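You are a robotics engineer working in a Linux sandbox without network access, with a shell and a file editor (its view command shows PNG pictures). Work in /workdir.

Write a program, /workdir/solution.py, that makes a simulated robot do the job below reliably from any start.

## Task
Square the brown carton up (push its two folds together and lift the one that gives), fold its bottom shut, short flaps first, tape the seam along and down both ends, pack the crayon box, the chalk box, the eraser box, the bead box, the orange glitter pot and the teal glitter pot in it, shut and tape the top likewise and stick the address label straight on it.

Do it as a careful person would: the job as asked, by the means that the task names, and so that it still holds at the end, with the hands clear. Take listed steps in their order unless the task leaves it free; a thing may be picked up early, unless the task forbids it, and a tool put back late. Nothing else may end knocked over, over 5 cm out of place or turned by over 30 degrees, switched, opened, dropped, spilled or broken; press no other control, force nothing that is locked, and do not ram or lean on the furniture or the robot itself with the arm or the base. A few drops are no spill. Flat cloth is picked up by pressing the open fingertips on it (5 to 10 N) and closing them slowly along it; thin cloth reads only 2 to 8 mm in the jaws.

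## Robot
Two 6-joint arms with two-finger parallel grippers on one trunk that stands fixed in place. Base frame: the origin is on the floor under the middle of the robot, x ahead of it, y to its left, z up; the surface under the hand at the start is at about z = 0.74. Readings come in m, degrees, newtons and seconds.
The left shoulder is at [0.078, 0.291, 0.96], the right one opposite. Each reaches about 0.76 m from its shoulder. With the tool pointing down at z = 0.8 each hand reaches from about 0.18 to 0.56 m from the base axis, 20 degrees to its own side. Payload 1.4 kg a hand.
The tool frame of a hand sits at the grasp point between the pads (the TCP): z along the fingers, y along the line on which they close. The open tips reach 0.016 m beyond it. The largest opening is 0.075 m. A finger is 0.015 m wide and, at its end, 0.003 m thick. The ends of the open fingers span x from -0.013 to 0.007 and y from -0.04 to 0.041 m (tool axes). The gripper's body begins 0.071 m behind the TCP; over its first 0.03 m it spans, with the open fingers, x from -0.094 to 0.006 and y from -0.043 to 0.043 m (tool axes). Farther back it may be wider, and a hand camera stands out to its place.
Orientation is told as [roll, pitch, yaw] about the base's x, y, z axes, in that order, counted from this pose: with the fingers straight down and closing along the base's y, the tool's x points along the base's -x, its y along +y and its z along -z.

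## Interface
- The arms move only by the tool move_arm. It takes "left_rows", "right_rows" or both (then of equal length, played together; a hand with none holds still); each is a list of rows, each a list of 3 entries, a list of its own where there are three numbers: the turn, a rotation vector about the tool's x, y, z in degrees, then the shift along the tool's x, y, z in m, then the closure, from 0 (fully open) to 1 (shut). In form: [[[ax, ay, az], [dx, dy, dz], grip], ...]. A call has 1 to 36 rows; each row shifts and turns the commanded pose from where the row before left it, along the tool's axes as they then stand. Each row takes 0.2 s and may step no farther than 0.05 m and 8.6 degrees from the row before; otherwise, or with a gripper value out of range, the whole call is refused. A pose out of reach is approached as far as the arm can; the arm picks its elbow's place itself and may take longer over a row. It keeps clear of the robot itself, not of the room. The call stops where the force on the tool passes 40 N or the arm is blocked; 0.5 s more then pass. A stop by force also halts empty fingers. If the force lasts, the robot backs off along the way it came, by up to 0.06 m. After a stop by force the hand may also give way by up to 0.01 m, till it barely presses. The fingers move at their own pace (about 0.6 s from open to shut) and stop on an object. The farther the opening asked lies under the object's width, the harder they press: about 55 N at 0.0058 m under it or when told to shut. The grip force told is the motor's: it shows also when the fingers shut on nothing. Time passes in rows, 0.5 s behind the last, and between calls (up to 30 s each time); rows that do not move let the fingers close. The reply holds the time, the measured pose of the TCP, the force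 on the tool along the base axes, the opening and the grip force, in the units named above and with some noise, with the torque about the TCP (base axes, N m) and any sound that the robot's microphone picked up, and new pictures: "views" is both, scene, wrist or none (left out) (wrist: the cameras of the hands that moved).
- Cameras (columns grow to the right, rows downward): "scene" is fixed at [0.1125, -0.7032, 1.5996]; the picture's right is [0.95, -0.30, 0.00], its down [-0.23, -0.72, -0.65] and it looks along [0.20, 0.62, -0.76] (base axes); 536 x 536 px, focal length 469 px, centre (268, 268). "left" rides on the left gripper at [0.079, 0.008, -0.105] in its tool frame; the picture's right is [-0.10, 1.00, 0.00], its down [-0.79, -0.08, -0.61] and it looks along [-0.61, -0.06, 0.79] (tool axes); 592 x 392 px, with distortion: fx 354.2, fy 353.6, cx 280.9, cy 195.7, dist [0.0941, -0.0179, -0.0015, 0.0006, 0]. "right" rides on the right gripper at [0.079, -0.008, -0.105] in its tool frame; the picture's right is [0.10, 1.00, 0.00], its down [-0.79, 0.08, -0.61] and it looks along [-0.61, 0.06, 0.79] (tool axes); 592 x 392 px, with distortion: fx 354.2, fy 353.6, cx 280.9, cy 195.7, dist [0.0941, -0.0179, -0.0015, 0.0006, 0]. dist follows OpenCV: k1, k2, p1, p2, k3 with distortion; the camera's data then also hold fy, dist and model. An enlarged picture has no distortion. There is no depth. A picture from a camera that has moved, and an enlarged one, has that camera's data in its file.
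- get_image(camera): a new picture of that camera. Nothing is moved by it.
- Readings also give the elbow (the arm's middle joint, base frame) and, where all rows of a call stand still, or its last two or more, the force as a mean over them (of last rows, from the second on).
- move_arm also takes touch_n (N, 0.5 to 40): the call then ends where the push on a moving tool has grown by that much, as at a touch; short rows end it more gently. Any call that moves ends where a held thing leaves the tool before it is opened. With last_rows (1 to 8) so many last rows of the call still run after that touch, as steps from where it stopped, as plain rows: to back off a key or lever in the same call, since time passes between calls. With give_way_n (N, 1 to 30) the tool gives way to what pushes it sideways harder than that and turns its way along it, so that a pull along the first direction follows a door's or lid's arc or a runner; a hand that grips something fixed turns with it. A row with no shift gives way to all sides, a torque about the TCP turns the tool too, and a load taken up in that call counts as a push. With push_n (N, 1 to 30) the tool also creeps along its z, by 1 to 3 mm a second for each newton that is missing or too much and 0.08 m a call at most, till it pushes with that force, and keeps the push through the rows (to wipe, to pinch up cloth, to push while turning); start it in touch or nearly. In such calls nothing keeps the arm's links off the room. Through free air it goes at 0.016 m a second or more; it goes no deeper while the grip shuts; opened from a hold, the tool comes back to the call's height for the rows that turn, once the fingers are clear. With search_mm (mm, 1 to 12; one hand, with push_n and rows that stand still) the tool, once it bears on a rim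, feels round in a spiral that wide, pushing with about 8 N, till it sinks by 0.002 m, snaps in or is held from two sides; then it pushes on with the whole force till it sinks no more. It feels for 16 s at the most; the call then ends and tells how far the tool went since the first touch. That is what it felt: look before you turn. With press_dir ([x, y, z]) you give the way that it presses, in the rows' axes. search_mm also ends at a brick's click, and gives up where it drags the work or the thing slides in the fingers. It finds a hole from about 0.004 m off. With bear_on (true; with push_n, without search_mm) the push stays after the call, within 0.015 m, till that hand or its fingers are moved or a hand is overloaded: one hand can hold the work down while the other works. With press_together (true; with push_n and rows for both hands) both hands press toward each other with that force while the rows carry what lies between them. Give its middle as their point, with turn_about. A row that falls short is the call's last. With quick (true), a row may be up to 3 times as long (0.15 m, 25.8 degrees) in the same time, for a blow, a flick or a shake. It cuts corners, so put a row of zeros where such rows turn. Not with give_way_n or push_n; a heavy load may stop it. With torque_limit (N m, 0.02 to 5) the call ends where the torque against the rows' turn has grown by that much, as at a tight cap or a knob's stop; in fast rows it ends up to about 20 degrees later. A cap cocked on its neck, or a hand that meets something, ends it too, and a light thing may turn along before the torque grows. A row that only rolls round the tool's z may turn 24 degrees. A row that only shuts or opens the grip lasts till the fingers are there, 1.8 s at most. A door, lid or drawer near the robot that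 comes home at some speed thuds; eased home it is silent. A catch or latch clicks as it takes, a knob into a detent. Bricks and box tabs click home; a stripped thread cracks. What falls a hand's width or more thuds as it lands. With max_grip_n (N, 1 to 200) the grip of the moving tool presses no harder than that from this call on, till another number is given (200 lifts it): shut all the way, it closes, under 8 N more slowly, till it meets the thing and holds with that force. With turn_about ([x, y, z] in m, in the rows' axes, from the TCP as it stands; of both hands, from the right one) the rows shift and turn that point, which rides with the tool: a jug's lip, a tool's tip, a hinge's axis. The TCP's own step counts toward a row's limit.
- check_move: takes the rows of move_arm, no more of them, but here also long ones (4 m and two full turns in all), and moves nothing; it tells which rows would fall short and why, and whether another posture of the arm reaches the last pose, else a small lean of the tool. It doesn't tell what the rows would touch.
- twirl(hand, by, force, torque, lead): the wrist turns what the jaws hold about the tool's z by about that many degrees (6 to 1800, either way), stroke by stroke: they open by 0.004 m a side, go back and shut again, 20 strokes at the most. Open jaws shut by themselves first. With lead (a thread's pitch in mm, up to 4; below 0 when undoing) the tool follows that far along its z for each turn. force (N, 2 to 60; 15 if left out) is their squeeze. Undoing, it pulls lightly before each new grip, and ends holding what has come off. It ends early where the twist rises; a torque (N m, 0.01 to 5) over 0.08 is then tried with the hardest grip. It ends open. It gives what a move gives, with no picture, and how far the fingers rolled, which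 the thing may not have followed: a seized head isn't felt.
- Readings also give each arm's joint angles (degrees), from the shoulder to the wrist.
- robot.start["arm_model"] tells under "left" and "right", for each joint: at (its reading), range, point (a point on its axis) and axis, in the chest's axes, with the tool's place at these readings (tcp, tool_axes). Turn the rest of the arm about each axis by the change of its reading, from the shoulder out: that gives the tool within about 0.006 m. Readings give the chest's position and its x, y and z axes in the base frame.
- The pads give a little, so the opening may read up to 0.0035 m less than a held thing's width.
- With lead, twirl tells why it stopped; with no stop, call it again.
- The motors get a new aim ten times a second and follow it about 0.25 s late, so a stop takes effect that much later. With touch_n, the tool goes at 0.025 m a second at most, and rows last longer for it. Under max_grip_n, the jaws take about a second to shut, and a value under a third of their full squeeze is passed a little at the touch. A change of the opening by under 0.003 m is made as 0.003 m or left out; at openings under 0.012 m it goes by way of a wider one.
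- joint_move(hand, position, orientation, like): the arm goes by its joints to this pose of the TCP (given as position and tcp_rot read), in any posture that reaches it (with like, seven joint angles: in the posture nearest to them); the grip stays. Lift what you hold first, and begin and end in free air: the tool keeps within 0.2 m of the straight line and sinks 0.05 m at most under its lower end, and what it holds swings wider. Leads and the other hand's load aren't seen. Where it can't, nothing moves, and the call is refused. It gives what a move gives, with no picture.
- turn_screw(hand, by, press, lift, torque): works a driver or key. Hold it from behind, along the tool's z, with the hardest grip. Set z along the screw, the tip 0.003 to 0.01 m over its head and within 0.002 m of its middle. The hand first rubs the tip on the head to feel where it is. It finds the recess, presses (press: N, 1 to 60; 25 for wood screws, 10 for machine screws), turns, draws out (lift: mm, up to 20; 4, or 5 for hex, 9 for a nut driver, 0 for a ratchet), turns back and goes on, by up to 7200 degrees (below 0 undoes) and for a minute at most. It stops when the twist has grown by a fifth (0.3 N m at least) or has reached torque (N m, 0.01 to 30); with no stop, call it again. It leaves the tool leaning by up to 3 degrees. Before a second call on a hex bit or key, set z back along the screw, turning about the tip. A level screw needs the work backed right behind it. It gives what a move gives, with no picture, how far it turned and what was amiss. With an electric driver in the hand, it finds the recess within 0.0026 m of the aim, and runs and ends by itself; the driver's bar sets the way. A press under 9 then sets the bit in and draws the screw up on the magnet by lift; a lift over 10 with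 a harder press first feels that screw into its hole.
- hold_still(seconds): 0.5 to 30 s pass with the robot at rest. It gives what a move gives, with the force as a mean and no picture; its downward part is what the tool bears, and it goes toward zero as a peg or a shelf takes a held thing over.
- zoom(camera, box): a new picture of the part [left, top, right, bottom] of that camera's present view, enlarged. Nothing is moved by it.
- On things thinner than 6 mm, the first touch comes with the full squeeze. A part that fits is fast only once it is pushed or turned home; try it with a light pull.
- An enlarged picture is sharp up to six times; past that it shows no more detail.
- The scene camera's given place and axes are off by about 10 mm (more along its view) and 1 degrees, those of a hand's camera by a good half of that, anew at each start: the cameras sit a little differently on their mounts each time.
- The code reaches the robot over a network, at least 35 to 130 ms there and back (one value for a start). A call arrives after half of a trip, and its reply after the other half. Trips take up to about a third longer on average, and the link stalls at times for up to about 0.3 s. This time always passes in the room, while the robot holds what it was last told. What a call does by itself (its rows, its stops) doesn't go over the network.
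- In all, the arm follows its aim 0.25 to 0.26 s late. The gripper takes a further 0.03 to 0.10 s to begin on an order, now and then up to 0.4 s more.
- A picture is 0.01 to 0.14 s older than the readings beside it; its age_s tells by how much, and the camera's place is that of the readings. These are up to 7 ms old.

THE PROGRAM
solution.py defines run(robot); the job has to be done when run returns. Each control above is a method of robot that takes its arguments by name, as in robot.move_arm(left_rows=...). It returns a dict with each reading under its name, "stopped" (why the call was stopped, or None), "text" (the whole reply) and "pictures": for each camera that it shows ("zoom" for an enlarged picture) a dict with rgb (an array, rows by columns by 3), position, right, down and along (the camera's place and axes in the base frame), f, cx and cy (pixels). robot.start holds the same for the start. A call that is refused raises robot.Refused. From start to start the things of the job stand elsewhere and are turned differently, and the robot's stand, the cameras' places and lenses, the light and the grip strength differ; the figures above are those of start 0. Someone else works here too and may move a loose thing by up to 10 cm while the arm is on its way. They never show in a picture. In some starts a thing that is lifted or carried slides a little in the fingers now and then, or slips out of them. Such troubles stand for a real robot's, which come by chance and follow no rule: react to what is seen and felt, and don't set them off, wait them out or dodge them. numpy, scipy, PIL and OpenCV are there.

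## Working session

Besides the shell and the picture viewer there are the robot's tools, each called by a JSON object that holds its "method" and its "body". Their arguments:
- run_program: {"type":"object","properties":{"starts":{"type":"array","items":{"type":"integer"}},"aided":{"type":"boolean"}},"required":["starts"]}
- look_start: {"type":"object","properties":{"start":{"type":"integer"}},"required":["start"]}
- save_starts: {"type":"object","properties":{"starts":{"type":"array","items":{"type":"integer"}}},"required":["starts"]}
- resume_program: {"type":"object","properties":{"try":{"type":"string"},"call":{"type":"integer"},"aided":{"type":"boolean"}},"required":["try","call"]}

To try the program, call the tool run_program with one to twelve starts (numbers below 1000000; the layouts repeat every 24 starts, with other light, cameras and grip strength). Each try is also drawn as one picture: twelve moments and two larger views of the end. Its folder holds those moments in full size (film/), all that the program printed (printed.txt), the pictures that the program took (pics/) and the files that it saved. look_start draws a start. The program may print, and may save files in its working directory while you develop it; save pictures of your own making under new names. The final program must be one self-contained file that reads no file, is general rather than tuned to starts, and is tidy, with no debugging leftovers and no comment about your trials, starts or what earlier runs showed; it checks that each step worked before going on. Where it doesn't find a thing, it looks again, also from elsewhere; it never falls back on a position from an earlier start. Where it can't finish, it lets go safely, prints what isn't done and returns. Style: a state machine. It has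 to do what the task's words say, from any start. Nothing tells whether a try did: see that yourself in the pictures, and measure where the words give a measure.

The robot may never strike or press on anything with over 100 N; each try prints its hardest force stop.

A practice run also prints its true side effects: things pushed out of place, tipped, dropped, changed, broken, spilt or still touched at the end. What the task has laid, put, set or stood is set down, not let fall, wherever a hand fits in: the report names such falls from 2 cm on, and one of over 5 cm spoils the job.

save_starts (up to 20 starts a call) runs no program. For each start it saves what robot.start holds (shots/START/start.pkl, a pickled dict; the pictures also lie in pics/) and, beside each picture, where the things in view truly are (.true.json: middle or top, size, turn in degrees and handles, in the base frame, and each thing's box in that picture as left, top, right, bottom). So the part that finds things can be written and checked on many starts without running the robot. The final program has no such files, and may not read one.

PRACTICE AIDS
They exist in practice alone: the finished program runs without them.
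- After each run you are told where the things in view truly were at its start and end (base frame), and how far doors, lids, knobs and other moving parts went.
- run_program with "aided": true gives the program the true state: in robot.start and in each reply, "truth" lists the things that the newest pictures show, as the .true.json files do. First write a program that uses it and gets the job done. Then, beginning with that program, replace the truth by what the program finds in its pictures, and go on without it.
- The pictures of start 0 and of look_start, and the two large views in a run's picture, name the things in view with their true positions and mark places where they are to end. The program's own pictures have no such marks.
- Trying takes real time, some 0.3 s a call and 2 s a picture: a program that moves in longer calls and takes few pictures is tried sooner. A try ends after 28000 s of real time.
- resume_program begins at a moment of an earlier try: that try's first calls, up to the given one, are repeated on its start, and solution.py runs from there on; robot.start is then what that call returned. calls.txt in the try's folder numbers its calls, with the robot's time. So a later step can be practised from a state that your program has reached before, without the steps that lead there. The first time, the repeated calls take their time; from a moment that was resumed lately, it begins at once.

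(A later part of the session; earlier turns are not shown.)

```bash
cd /workdir; cat > /tmp/e7.py <<'EOF'
exec(open('dev/ed.py').read())
sub('b_arm','ELBOW_ROOM = .018','ELBOW_ROOM = vec(.018, .018, .028, .018, .018, .018)')
sub('d_body','short by 0\\.00)','short by 0\\.0[01])')
between('g2_flaps','        start = min(carton.upper[RIGHT], 45)\n','        R = body.attitude("right", [pin[0]','''        self.lean = self.leaning()
        span, body.right.presses_at = [pose for pose, _ in spanning(carton, 30)], TIP
        pin = [carton.on_flap(LEFT, angle, radius, .06) for angle, radius in ((pinned, .051), (90, .044))]
        partners = body.left.angles(stack([*self.turn[5:], *self.lean[::2], self.lean[1].turned(rot(Z, 9), pin[1]),
                                           span[0].shifted(.025 * Z), span[0], span[-1]]))
''')
sub('g2_flaps','''        shorts_down, one_down = self.shut(NEAR, FAR), self.shut(NEAR, FAR, LEFT)
''','')
sub('g2_flaps','keys, [shorts_down], holds(-9, -7)','keys, [self.shut(NEAR, FAR)], holds(-9, -7)')
sub('g2_flaps','''    def follow(self, guess, **doubt):''','''    def leaning(self, partner=None):
        """The left hand's poses for leaning the right flap in."""
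        start = min(self.carton.upper[RIGHT], 45)
        keys = pinch_keys(start, *np.maximum((20, 45, 68), start)) + [Key(38, 38, .03, .045, True), clear_of(38)]
        options = [(along, skew, 1) for along in (.08, .09) for skew in range(-72, -55, 4)]
        return best_hold(self.body, "left", RIGHT, keys, [self.shut(NEAR, FAR, LEFT)], options, [partner])[1]

    def follow(self, guess, **doubt):''')
sub('g2_flaps','''        body, lean = self.body, self.lean
        body.approach("left", lean[0].shifted(.015 * Z), closure(.045), 0)''','''        body = self.body
        body.approach("left", self.lean[0].shifted(.015 * Z), closure(.045), 0)''')
sub('g2_flaps','''from under the finger")
''','''from under the finger")
        lean = self.leaning(body.right.q)
''')
EOF
python3 /tmp/e7.py; cat src/*.py > tmp/lib.py; cd dev; cat > t229.py <<'EOF'
from off import *
for r in ('157_start254/ck_0697','157_start242/ck_0697','157_start247/ck_*fold','157_start245/ck_*fold','157_start246/ck_*fold'):
  for f in sorted(glob.glob('/workdir/runs/'+r+'*')):
    job=load_job(f[len('/workdir/runs/'):-4]); out=[]; lib.log=lambda *a: out.append(a)
    F=Folding(job.body,job.eyes,job.carton._replace(corner=90.)); print(f[-30:],round(job.carton.pose.yaw),*out[-2][2:],*out[-1][2:],ints(100*F.pin[0].R[:,0]))
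EOF
python3 t229.py; cd ..; n=$(grep -a -n "82 N" runs/157_start247/log.txt | head -1 | cut -d: -f1); sed -n "$((n-6)),+10p" runs/157_start247/log.txt | cut -c1-230;  n=$(grep -a -n "== return_gun" runs/157_start258/log.txt | head -1 | cut -d: -f1); sed -n "$n,+36p" runs/157_start258/log.txt | cut -c1-200
```

```text
57_start254/ck_0697_centre.pkl -38 R (0.08, -56, 1) (43,38,33,28,17,29,32) (22,21,12,25,25,25,25,25,19,25,25,25,25,25,25,19,13,25,23,25,25,25,25) (20,35,-91) (52,-83,-20)
/157_start254/ck_0697_fold.pkl -38 R (0.08, -56, 1) (43,38,33,28,17,29,32) (22,21,12,25,25,25,25,25,19,25,25,25,25,25,25,19,13,25,23,25,25,25,25) (20,35,-91) (52,-83,-20)
57_start242/ck_0697_centre.pkl -38 R (0.08, -56, 1) (39,34,30,25,14,26,30) (20,21,12,23,23,23,23,23,17,23,23,23,23,23,23,23,21,23,23,23,23,23,23) (20,35,-91) (52,-83,-20)
/157_start242/ck_0697_fold.pkl -38 R (0.08, -56, 1) (39,34,30,25,14,26,30) (20,21,12,23,23,23,23,23,17,23,23,23,23,23,23,23,21,23,23,23,23,23,23) (20,35,-91) (52,-83,-20)
/157_start247/ck_0277_fold.pkl -41 R (0.08, -56, 1) (46,39,36,31,25,33,39) (17,17,12,21,21,21,21,21,21,21,21,21,21,21,21,21,21,21,21,21,21,21,21) (20,35,-91) (52,-83,-20)
/157_start247/ck_0754_fold.pkl -36 R (0.08, -56, 1) (41,37,32,27,17,28,31) (25,21,12,27,28,27,28,24,17,27,28,27,28,27,28,27,23,25,18,27,27,27,28) (20,35,-91) (52,-83,-20)
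/157_start245/ck_0201_fold.pkl -37 R (0.08, -56, 1) (43,44,38,31,26,33,38) (17,10,3,21,22,21,22,21,22,14,14,21,22,17,17,21,22,11,5,19,15,21,21) (31,26,-91) (-64,77,0)
/157_start245/ck_0807_fold.pkl -33 R (0.08, -56, 1) (45,41,34,27,17,29,31) (16,18,7,18,19,18,19,18,19,18,19,18,19,18,19,14,10,18,17,18,19,18,19) (20,35,-91) (-87,50,0)
/157_start246/ck_0265_fold.pkl -34 R (0.08, -56, 1) (42,46,39,29,22,32,37) (16,4,-4,20,20,20,20,20,15,14,16,20,19,18,15,13,9,12,12,16,18,16,11) (38,14,-91) (-34,94,0)
/157_start246/ck_0707_fold.pkl -36 R (0.08, -56, 1) (41,36,31,24,9,26,29) (21,22,12,23,23,23,23,20,12,23,23,23,23,23,23,21,15,23,20,23,23,23,23) (20,35,-91) (52,-83,-20)
  work [ 0.47  -0.05   0.861] flat [0.516 0.04  0.74 ] -86 -> [0.516 0.04  0.74 ] -86
== shift_gun #89 t110 wall 119
  gun grip 0 0.1 (40) (40)
   #92 gun (485,-209) 10 o0.90 c1.62 s0.51 err (1,4) 1
#99 t130 gun r (433,-235,743) e(-1,1,-2) r(0,0,0) f(1,-1,-3) w22 F5 L(16,-7,-12)
  gun rest [ 0.345 -0.585  0.74 ] 40 29 27 35
  #107 t149 move_arm !! stopped in row 2 (right hand): the force on the tool passed its limit at 82 N (the readings are from after the stop); the commanded pose is now the measured one stopped in row 2 (right hand): the force on t
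#107 t149 trouble l (232,563,934) e(2,4,2) r(0,-1,0) f(-1,0,4) w75 F0 L(-10,-9,10) | r (305,-639,741) e(0,0,0) r(0,0,0) f(0,0,0) w44 F1 L(0,0,0)
   #108 trouble   in (475,109,818) -87.0
TROUBLE shift_gun stopped in row 2 (right hand): the force on the tool passed its limit at 82 N (the readings are from @shift_gun:3055>rest_gun:3032>lay_gun:3044>lay_gun:1891>move:723>play:674
== shift_gun #113 t157 wall 191
== return_gun #943 t1724 wall 2300
   #944 carton (414,-45,788) 4 th90 (90,90,90,90) o0.74 c1.48 s1.00 | 
  gun grip 0 -40 (38) (38)
   #948 gun (383,-543) 27 o0.87 c1.53 s0.47 err (10,4) 1
#955 t1743 gun r (343,-586,747) e(1,-3,2) r(0,0,0) f(2,-1,-7) w22 F7 L(13,17,-30)
   #964 gun (621,-110) 5 o0.87 c1.48 s0.33 err (4,1) 1
#964 t1759 trouble l (235,556,923) e(-5,0,-11) r(-1,0,0) f(0,0,8) w0 F4 L(-10,9,10) | r (583,-129,809) e(1,-1,-8) r(0,0,0) f(-2,-1,6) w50 F3 L(-10,-9,10)
   #965 trouble T(412,-47,787) 4  Kb:90 Fb:90 Lb:90 Kt:90 Ft:90 Lt:90 Lw:87
TROUBLE return_gun the tape gun does not lie where it was put @return_gun:3338>lay_gun:3047
== return_gun #969 t1766 wall 2339
   #970 carton (414,-46,788) 4 th90 (90,90,90,90) o0.74 c1.41 s1.00 | 
  gun grip 7 0.16 (-5) (5)
   #975 gun (623,-109) 5 o0.88 c1.50 s0.47 err (6,2) 1
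#982 t1785 gun r (571,-131,744) e(2,1,-1) r(0,0,1) f(1,1,-4) w22 F7 L(23,-8,-19)
  gun rest [ 0.375 -0.54   0.74 ] 20 37 39 40
   #990 gun (375,-533) 21 o0.87 c1.54 s0.45 err (7,4) 1
  gun grip 0 -40 (41) (41)
   #995 gun (376,-535) 20 o0.86 c1.51 s0.47 err (8,2) 0
#1002 t1819 gun r (332,-573,747) e(1,-3,2) r(0,0,0) f(2,-1,-7) w22 F6 L(13,17,-28)
  #1009 t1833 move_arm !! stopped in row 2 (right hand): the force on the tool passed its limit at 80 N (the readings are from after the stop); the commanded pose is now the measured one stopped in ro
#1009 t1833 trouble l (234,556,926) e(-6,0,-8) r(-1,0,0) f(0,-1,7) w0 F1 L(-10,9,10) | r (617,-121,745) e(0,0,0) r(0,0,0) f(-1,0,-4) w22 F5 L(0,0,0)
   #1010 trouble T(397,-42,787) 0  Kb:90 Fb:90 Lb:90 Kt:90 Ft:90 Lt:90 Lw:87
TROUBLE return_gun stopped in row 2 (right hand): the force on the tool passed its limit at 80 N (the readings are from @return_gun:3338>lay_gun:3044>lay_gun:1888>move:723>play:674
   #1020 gun (381,-546) 19 o0.87 c1.56 s0.53 err (6,3) 0
== return_gun #1024 t1855 wall 2453
   #1025 carton (395,-39,788) -3 th90 (90,90,90,90) o0.74 c1.43 s1.00 |  in (395,-40,748) 176.0
  attitudes (19,19,19) (-15,-85,-50) (-15,-85,-50)
  attitudes (22,22,23) (15,85,-50) (15,85,-50)
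  slide 3 of 3 (0,79,-15,0,-79,-15) (130,130,130)
#1034 t1877 clamp l (396,39,774) e(-4,-4,0) r(0,0,0) f(0,-8,-1) w0 F8 L(10,9,-10) | r (388,-119,773) e(-3,2,0) r(0,1,0) f(1,8,-1) w0 F8 L(10,9,-10)
#1035 t1878 clamp l (396,39,774) e(-4,-4,0) r(0,0,0) f(0,-8,-1) w0 F8 L(10,9,-10) | r (387,-119,773) e(-3,2,0) r(0,1,0) f(1,8,-1) w0 F8 L(10,9,-10)
#1036 t1879 clamp l (398,49,773) e(-1,-5,0) r(0,-1,0) f(-2,-4,2) w0 F5 L(6,9,10) | r (386,-109,775) e(-5,2,2) r(0,1,1) f(2,10,-2) w0 F9 L(10,9,-10)
#1037 t1880 clamp l (397,58,775) e(-3,-5,2) r(-1,0,0) f(-2,-5,2) w0 F6 L(5,5,10) | r (387,-99,775) e(-3,2,2) r(1,0,1) f(2,10,-3) w0 F10 L(10,9,-10)
   #1039 carton (395,-21,788) -4 th90 (90,90,90,90) o0.73 c1.40 s1.00 |  Kb:90 Fb:90 Kt:90 Ft:90 Lt:90 Rt:90 Kw:93 in (396,-21,748) 175.0
== return_gun #1039 t1881 wall 2489
   #1040 carton (396,-21,788) -4 th90 (90,90,90,90) o0.74 c1.40 s1.00 |  Kb:90 Fb:90 Kt:90 Ft:90 Lt:90 Rt:90 Kw:93 in (396,-21,748) 175.0
  gun grip 0 -40 (39) (39)
```

```bash
cd /workdir; grep -a "^TROUBLE.*limit at" runs/1[3-5]?_start*/log.txt | sed -E 's/runs\/([0-9]+_start[0-9]+).log.txt:TROUBLE ([a-z_]+) stopped in row ([0-9]+) \(([a-z]+).*limit at ([0-9]+) N.*@(.*)/\5 \1 \2 row\3 \4 \6/' | sed -E 's/:[0-9]+//g; s/>move>play//' | sort -rn | head -40; grep -a -h "limit at" runs/1[3-5]?_start*/log.txt | grep -a -v TROUBLE | grep -a -o "limit at [0-9]*" | sort -k3 -n | uniq -c | tail -12; sed -n 1888,1891p solution.py; python3 dev/mont.py tmp/m.png 3 .7 runs/157_start247/s0108_trouble.jpg runs/157_start258/s0965_trouble.jpg runs/157_start258/s1010_trouble.jpg
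```

```text
82 157_start247 shift_gun row2 right shift_gun>rest_gun>lay_gun>lay_gun
80 157_start258 return_gun row2 right return_gun>lay_gun>lay_gun
58 140_start95 tape row2 right tape>fetch_gun>take_gun
47 148_start225 make_room row2 left make_room>take>pick>settle>play
47 148_start222 return_gun row2 right return_gun>fetch_gun>take_gun
46 148_start222 return_gun row2 right return_gun>fetch_gun>take_gun
42 140_start90 centre row4 right centre>slide_carton>slide
42 134_start54 make_room row3 left make_room>take>pick>shut
41 148_start235 pack row2 left pack>take>pick
41 148_start222 return_gun row2 right return_gun>fetch_gun>take_gun
40 157_start252 centre row4 left centre>slide_carton>slide
40 157_start242 pack row2 left pack>take>pick
40 157_start240 square row10 left square>pop
40 155_start228 shift_gun row2 right shift_gun>take_gun>take_gun
40 148_start216 square row20 left square>open
40 148_start216 label row4 left label>slide_carton>slide
40 140_start90 centre row5 right centre>slide_carton>slide
40 140_start90 centre row5 right centre>slide_carton>slide
40 140_start90 centre row4 right centre>slide_carton>slide>clamp
40 140_start73 label row2 right label>take
40 134_start67 square row8 right square>pop
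40 134_start57 pack row2 left pack>take>pick
40 134_start53 square row4 right square>pop
     29 limit at 40
      4 limit at 41
      7 limit at 42
      3 limit at 44
      3 limit at 45
      2 limit at 46
      4 limit at 47
      2 limit at 52
      2 limit at 58
      2 limit at 80
      2 limit at 82
    body.move(right=pose, speed=.04)
    arm.carry()
    out = drawn_back(pose, .045 * (pose.R[2, 2] > -.5))
    body.move(right=[pose] + [closure(.05)] * 3 + [out, out.shifted(.07 * Z)], speed=.1)
```

View /workdir/tmp/m.png

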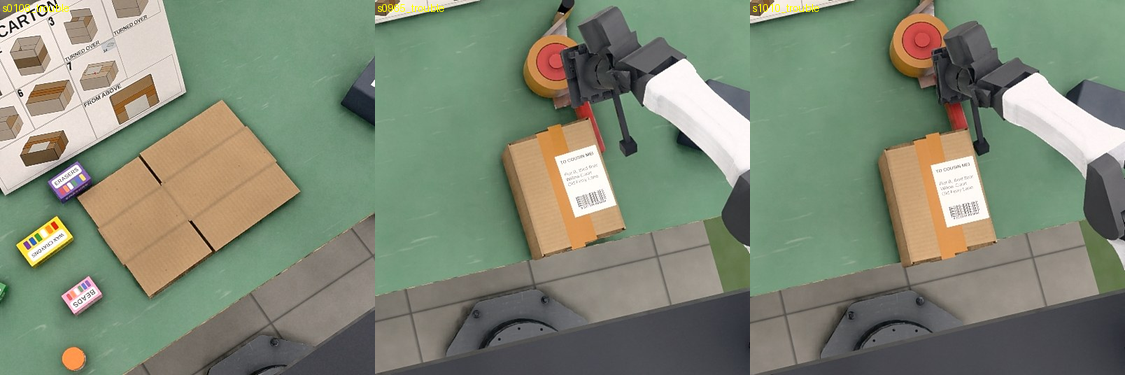

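```bash
cd /workdir; cat > /tmp/e8.py <<'EOF'
exec(open('dev/ed.py').read())
sub('g3_tape','''    pose = gun @ laying(arm.held.inverse())
    body.travel("right", pose.shifted(.07 * Z))
    body.move(right=pose.shifted(.015 * Z), speed=.1)
    body.settle("right")
    body.move(right=pose, speed=.04)''','''    pose = gun.shifted(.004 * Z) @ laying(arm.held.inverse())
    body.travel("right", pose.shifted(.07 * Z))
    body.move(right=pose.shifted(.012 * Z), speed=.1)
    body.settle("right")
    body.move(right=pose, speed=.022)''')
sub('g3_tape','[pose] + [closure(.05)] * 3 + [out,','[pose] + [closure(arm.width + .018)] * 3 + [out,')
between('h_job','        def in_the_way(shift):','        shift = next(','''        def in_the_way(shift):
            hull, spare = Block(carton.hull.pose.shifted(shift), carton.hull.half), 12 * shift.any()
            free, beside = (grip_rooms(body, [self.gun_home], [self.gun_grip], obstacles)[0] for obstacles in ([], [hull]))
            return 1000 * gun_room(self.gun_home, [hull]) < 13 + spare or beside < min(6 + spare, free - 1)

''')
EOF
python3 /tmp/e8.py; cd dev; python3 t210.py 157; cd ..; grep -a "label smoothed\|  label (" runs/157_start*/log.txt | cut -c10-150
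```

```text
157_start240 near ###############..... | far #########........... | near #################### | far ####################
157_start242 near ###############..... | far #############.......
157_start245 near .................... | far .################... | near #########........... | far ###############..... | near #################### | far ####################
157_start246 near ##########.......... | far ##############...... | near #################### | far ####################
157_start247 near #########........... | far ########............ | near #########..######### | far ###########..#######
157_start252 near #########........... | far ##############...... | near ?################### | far ##########..########
157_start254 near ##########.......... | far ##############......
157_start255 near ###############..... | far ##############...... | near #################### | far ####################
157_start258 near ##########.......... | far ########............ | near ##########...####### | far ####################
157_start260 near ?#############...... | far ##############...... | near ?################### | far ####################
157_start262 near ??########.......... | far ########............ | near ???#######...####### | far ####################
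157_start263 near ?########........... | far .################... | near ??################## | far ####################
start240/log.txt:  label (254,86,14) (420,100) 18 (20, 1) (30, 10) (0, 30, 0)
start240/log.txt:  label (15,15,1) (459,105) 10 (20, 1) (30, 10) (0, 20, 0)
start240/log.txt:    label smoothed (-3,-3,-2) yaw -0.8 tilt 0
start245/log.txt:  label (194,83,37) (510,30) 0 (20, 1) (30, 10) (0, 20, 0)
start245/log.txt:  label (17,17,1) (499,21) 4 (30, 1) (30, 10) (0, 30, 0)
start245/log.txt:    label smoothed (-1,-2,-2) yaw -0.9 tilt 0
start246/log.txt:  label (193,89,37) (510,100) -18 (50, 1) (40, 20) (0, 20, 0)
start246/log.txt:  label (41,41,1) (527,93) -19 (50, 1) (40, 30) (0, 20, 0)
start246/log.txt:    label smoothed (11,0,-2) yaw 0.7 tilt 0
start247/log.txt:  label (135,85,37) (510,30) 18 (0, 1) (30, 0) (0, 30, 0)
start247/log.txt:  label (21,21,1) (490,23) 11 (0, 1) (30, 0) (0, 20, 0)
start247/log.txt:    label smoothed (3,-7,-2) yaw -0.9 tilt 0
start252/log.txt:  label (190,93,37) (510,-40) 0 (30, 1) (30, 20) (0, 40, 0)
start252/log.txt:  label (40,40,1) (492,-43) -3 (30, 1) (30, 20) (0, 40, 5)
start252/log.txt:    label smoothed (-1,-1,-2) yaw 1.7 tilt 0
start255/log.txt:  label (205,80,37) (510,30) 0 (30, 1) (30, 10) (0, 30, 0)
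start255/log.txt:  label (11,11,1) (507,25) 4 (30, 1) (30, 10) (0, 30, 0)
start255/log.txt:    label smoothed (11,-5,-2) yaw -1.3 tilt 0
start258/log.txt:  label (141,74,37) (420,-40) 0 (-20, -1) (30, 10) (0, 30, 0)
start258/log.txt:  label (11,11,1) (420,-44) 6 (-20, -1) (30, 10) (0, 30, 0)
start258/log.txt:    label smoothed (-5,-8,-2) yaw 0.4 tilt 0
start260/log.txt:  label (26,26,1) (485,-53) -42 (-40, 1) (40, 10) (180, 40, 0)
start260/log.txt:    label smoothed (5,7,-2) yaw 0.6 tilt 0
start262/log.txt:  label (52,52,1) (479,-61) -36 (-40, 1) (40, 0) (180, 40, 0)
start262/log.txt:    label smoothed (8,2,-2) yaw -0.4 tilt 0
start263/log.txt:  label (171,79,37) (510,-40) 0 (50, 1) (20, 20) (0, 30, 0)
start263/log.txt:  label (12,12,1) (513,-41) -3 (50, 1) (30, 10) (0, 30, 0)
start263/log.txt:    label smoothed (-3,0,-2) yaw 1.8 tilt 0
```

```bash
cd /workdir; n=$(grep -a -n "given way" runs/157_start245/log.txt | head -1 | cut -d: -f1); sed -n "$((n-26)),+44p" runs/157_start245/log.txt | cut -c1-190; echo; n=$(grep -a -n "not unwind" runs/157_start262/log.txt | head -1 | cut -d: -f1); sed -n "$((n-12)),+14p" runs/157_start262/log.txt | cut -c1-190
```

```text
  #306 t573 move_arm !!  heard: rip
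  #306 (-20,12,20,0,-6) (-22,0,7) trim (4,-6,0)
#307 begun l (-57,6,59) e(9,-1,10) r3 f(1,0,-15) w70 | r (-13,33,253) e(4,-2,-6) r1 f(0,2,-7) w22 T(506,-78,861) -36  Kb:90 Fb:90 Lb:90 Kw:92 Lw:88 in (504,-76,901) -36.0
  attitude left (19,15,7,18,17,-3,18,19) (17,-94,-31)
#314 held l (1,61,54) e(-2,-3,3) r1 f(0,-1,-17) w0 | r (-13,33,253) e(3,-2,-6) r1 f(0,1,-6) w22 T(505,-79,861) -36  Kb:90 Fb:90 Lb:90 Rb:90 Kw:92 Lw:88 in (504,-78,901) -36.0
  #315 t591 move_arm !!  heard: rip
  #315 (10,12,28,0,-6) (12,0,7) trim (2,-6,0)
  #316 t593 move_arm !!  heard: rip
  #316 (45,12,36,0,-6) (42,0,7) trim (4,-6,0)
  #317 t595 move_arm !!  heard: rip
  #317 (75,12,44,0,-6) (75,1,8) trim (4,-7,0)
  #318 t597 move_arm !!  heard: rip
  #318 (99,12,50,0,-6) (97,1,9) trim (5,-7,0)
  #319 (104,6,52,0,-3) (113,-3,-2) trim (0,-6,0)
  #320 (113,-9,52,-3,-1) (114,2,-19) trim (-2,-7,6)
  #321 (114,-19,52,-9,0) (108,2,-17) trim (0,-8,4)
  #322 (114,-30,52,-9,0) (107,-1,-23) trim (0,-8,0)
  #323 (114,-42,52,-9,0) (107,-1,-38) trim (0,-7,-2)
  #324 (114,-30,52,-12,0) (102,3,-37) trim (0,-9,2)
  #325 (114,-42,52,-12,0) (102,3,-37) trim (0,-11,-1)
  #326 (114,-30,52,-15,0) (92,9,-35) trim (0,-16,2)
  #327 (114,-42,52,-15,0) (89,9,-40) trim (0,-22,1)
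  #328 t608 move_arm !!  heard: snap
  #328 (114,-42,38,-7,0) (86,0,-44) trim (0,-22,2)
#328 t608 trouble l (561,-34,915) e(17,-5,3) r(0,-7,3) f(-4,3,-17) w0 F18 L(10,9,-10) | r (376,72,1032) e(8,-15,-13) r(-5,-2,-3) f(8,-1,-5) w22 F10 L(-10,-9,10)
   #329 trouble T(533,-88,861) -27  Kb:90 Fb:90 Lb:90 Rb:90 Kw:92 Lw:89 in (531,-88,901) -27.0
TROUBLE tape the carton has given way to the gun @tape:3188>finish:1982>roll:1920
   #338 gun (366,-541) 30 o0.86 c1.44 s0.37 err (4,4) 1
== review #344 t644 wall 894
   #353 carton (528,-84,861) -27 th90 (90,90,90,90) o0.96 c1.78 s2.85 |  Kb:90 Fb:90 Lb:90 Rb:90 Kw:91 Lw:89 in (524,-87,901) -26.0
== check_tape #353 t666 wall 934
   #354 carton (527,-85,861) -27 th90 (90,90,90,90) o0.97 c1.94 s1.00 |  in (524,-87,901) -26.0
  tape seen [1. 0. 1.]
   #372 carton (530,-87,861) -26 th89 (87,85,93,90) o0.96 c1.88 s2.89 |  Kb:90 Fb:90 Lb:90 Rb:90 Kw:91 Lw:89 in (524,-87,901) -26.0
== centre #372 t730 wall 994
  attitudes (19,19,19,18,18) (17,-94,-31) (17,-94,-31)
  attitudes (18,21,22,24,22) (48,82,-31) (48,82,-31)
  slide 5 of 5 (20,79,-15,20,-79,-15) (125,126,127,128,129)
#380 t756 clamp l (584,-27,855) e(1,-4,9) r(-1,-1,0) f(-3,-8,-1) w0 F11 L(-10,9,-10) | r (510,-166,849) e(-2,2,3) r(0,0,0) f(6,9,0) w0 F12 L(13,-9,-16)
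#381 t756 clamp l (584,-27,855) e(0,-4,9) r(-1,-1,0) f(-3,-8,-1) w0 F11 L(-10,9,-10) | r (510,-166,849) e(-2,2,3) r(0,0,0) f(6,9,0) w0 F12 L(13,-9,-16)
#382 t758 clamp l (576,-24,855) e(4,-8,9) r(-1,-2,-1) f(-4,-5,0) w0 F12 L(-10,9,-10) | r (498,-161,849) e(5,-3,3) r(0,-1,0) f(6,10,0) w0 F10 L(-10,9,-16)
#383 t759 clamp l (563,-17,855) e(3,-7,9) r(-1,-2,-1) f(-5,-5,0) w0 F12 L(-10,9,-10) | r (479,-150,849) e(4,-2,3) r(0,-1,0) f(6,10,-1) w0 F10 L(-10,9,-16)
#384 t760 clamp l (550,-10,855) e(2,-7,9) r(-1,-2,-1) f(-6,-4,0) w0 F11 L(-10,9,-10) | r (461,-140,849) e(5,-3,3) r(0,-1,0) f(6,10,-1) w0 F8 L(-10,9,-16)
#385 t761 clamp l (538,-3,855) e(2,-7,9) r(-1,-2,-1) f(-6,-4,0) w0 F10 L(-10,9,-10) | r (441,-130,849) e(4,-3,3) r(0,-1,0) f(7,11,-1) w0 F7 L(-10,9,-16)
   #387 carton (464,-55,861) -36 th89 (90,90,90,90) o0.97 c1.89 s1.00 |  Kb:90 Fb:90 Lb:90 Rb:90 Kw:92 in (459,-56,901) -36.0

== tape #349 t558 wall 765
  gun grip 0 -40 (35) (35)
   #353 gun (296,-445) 50 o0.84 c1.43 s0.33 err (2,6) 1
#359 t575 gun r (272,-498,745) e(0,-1,0) r(0,0,0) f(0,0,-3) w22 F6 L(10,9,-9)
   #361 carton (479,-48,861) -34 th90 (90,90,90,93) o0.91 c1.85 s0.73 |  Kb:90 Fb:90 Lb:90 Rb:90 Kw:93 Lw:87 in (481,-49,901) -34.0
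  #370 (-121,-42,-15,3,0) (-116,-4,-44) trim (0,2,9)
  #371 (-116,-42,-15,5,0) (-114,-1,-47) trim (0,3,12)
  #372 (-116,-31,-15,5,0) (-113,1,-38) trim (0,2,16)
  #373 (-116,-22,-15,5,0) (-112,1,-19) trim (0,1,14)
  #374 (-116,-15,-15,5,0) (-112,1,-19) trim (0,1,17)
#374 t597 trouble l (431,-10,920) e(3,-8,10) r(-2,-3,0) f(2,-1,-17) w70 F16 L(10,9,-10) | r (661,-142,1069) e(5,0,-23) r(0,3,-1) f(-5,2,1) w22 F8 L(3,-9,10)
   #375 trouble T(481,-49,862) -35  Kb:90 Fb:90 Lb:90 Rb:90 Kw:93 Lw:87 in (478,-46,902) -33.0
TROUBLE tape the tape does not unwind @tape:3186>begin:1936
   #384 gun (302,-446) 51 o0.84 c1.47 s0.25 err (0,6) 1
== review #390 t627 wall 873
```

```bash
cd /workdir && ls && wc -l src/*.py && cat dev/b.sh && cat dev/y1.py && cat dev/strip.py
```

```text
__pycache__
dev
old
pics
runs
shots
solution.py
src
src_129
start0
tmp
   160 src/a_head.py
   248 src/b_arm.py
   163 src/c_cam.py
   469 src/d_body.py
   172 src/e_flat.py
    72 src/f_carton.py
   241 src/g1_square.py
   259 src/g2_flaps.py
   211 src/g3_tape.py
    32 src/g4_turn.py
   194 src/g5_pack.py
   176 src/g6_label.py
   459 src/g7_see.py
   498 src/h_job.py
  3354 total
#!/bin/bash
# usage: dev/b.sh experiment.py [RUNDIR/CALL ...] ; builds solution.py with the dev harness and these checkpoints (chosen by the clock)
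cd /workdir; cat src/*.py > tmp/lib.py; cat src/*.py dev/devlib.py "$1" > solution.py; shift
echo "RESUME = {}" >> solution.py
for c in "$@"; do d=runs/${c%/*}; n=${c#*/}; f=$(ls -t $d/ck_$(printf %04d $n)_* | tail -1); t=$(awk -v n=$n '$1==n{print $2}' $d/calls.txt)
echo "RESUME[$t] = '$(base64 -w0 $f)'" >> solution.py; echo "resume: $f at $t"; done
python3 -m py_compile solution.py
SNAPS = True
def experiment(job, body):
    drive(job, (), 12)
"""python3 dev/strip.py [out] : src/*.py without the development calls"""
import ast, glob, sys, re
DEBUG = {'log', 'dbg', 'arms', 'seen', 'keep', 'dump', 'inside_view', 'label_view', 'snap'}
text = ''.join(open(f).read() for f in sorted(glob.glob('/workdir/src/*.py')))
def is_debug(s):
    if isinstance(s, ast.If): return not s.orelse and all(map(is_debug, s.body))
    if not isinstance(s, ast.Expr): return False
    v = s.value.elt if isinstance(s.value, ast.ListComp) else s.value
    return isinstance(v, ast.Call) and isinstance(v.func, ast.Name) and v.func.id in DEBUG
spans = []
def walk(n):
    for c in ast.iter_child_nodes(n):
        if isinstance(c, ast.stmt) and is_debug(c): spans.append((c.lineno - 1, c.col_offset, c.end_lineno - 1, c.end_col_offset))
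        else: walk(c)
walk(ast.parse(text))
lines = text.split('\n')
for a, i, b, j in sorted(spans, reverse=True):
    before, after = lines[a][:i], lines[b][j:]
    if before.strip(): lines[a:b + 1] = [before.rstrip().rstrip(';') + after]
    elif after.strip(): lines[a:b + 1] = [before + after.lstrip('; ')]
    else: del lines[a:b + 1]
out = '\n'.join(lines)
ast.parse(out)
for w in ('traceback', 'ints(', 'robot.calls', 'log(', 'dbg', '; '):
    for k, l in enumerate(out.split('\n')):
        if w in l and not (w == 'log(' and 'np.log' in l) and not (w == 'ints(' and 'joints(' in l or 'points(' in l) and not (w == '; ' and not re.search(r'\); \w', l)): print('LEFT', k + 1, l.strip()[:120])
open(sys.argv[1] if len(sys.argv) > 1 else '/workdir/solution.py', 'w').write(out)
print(len(lines), 'lines; longest', max(map(len, lines)))
```

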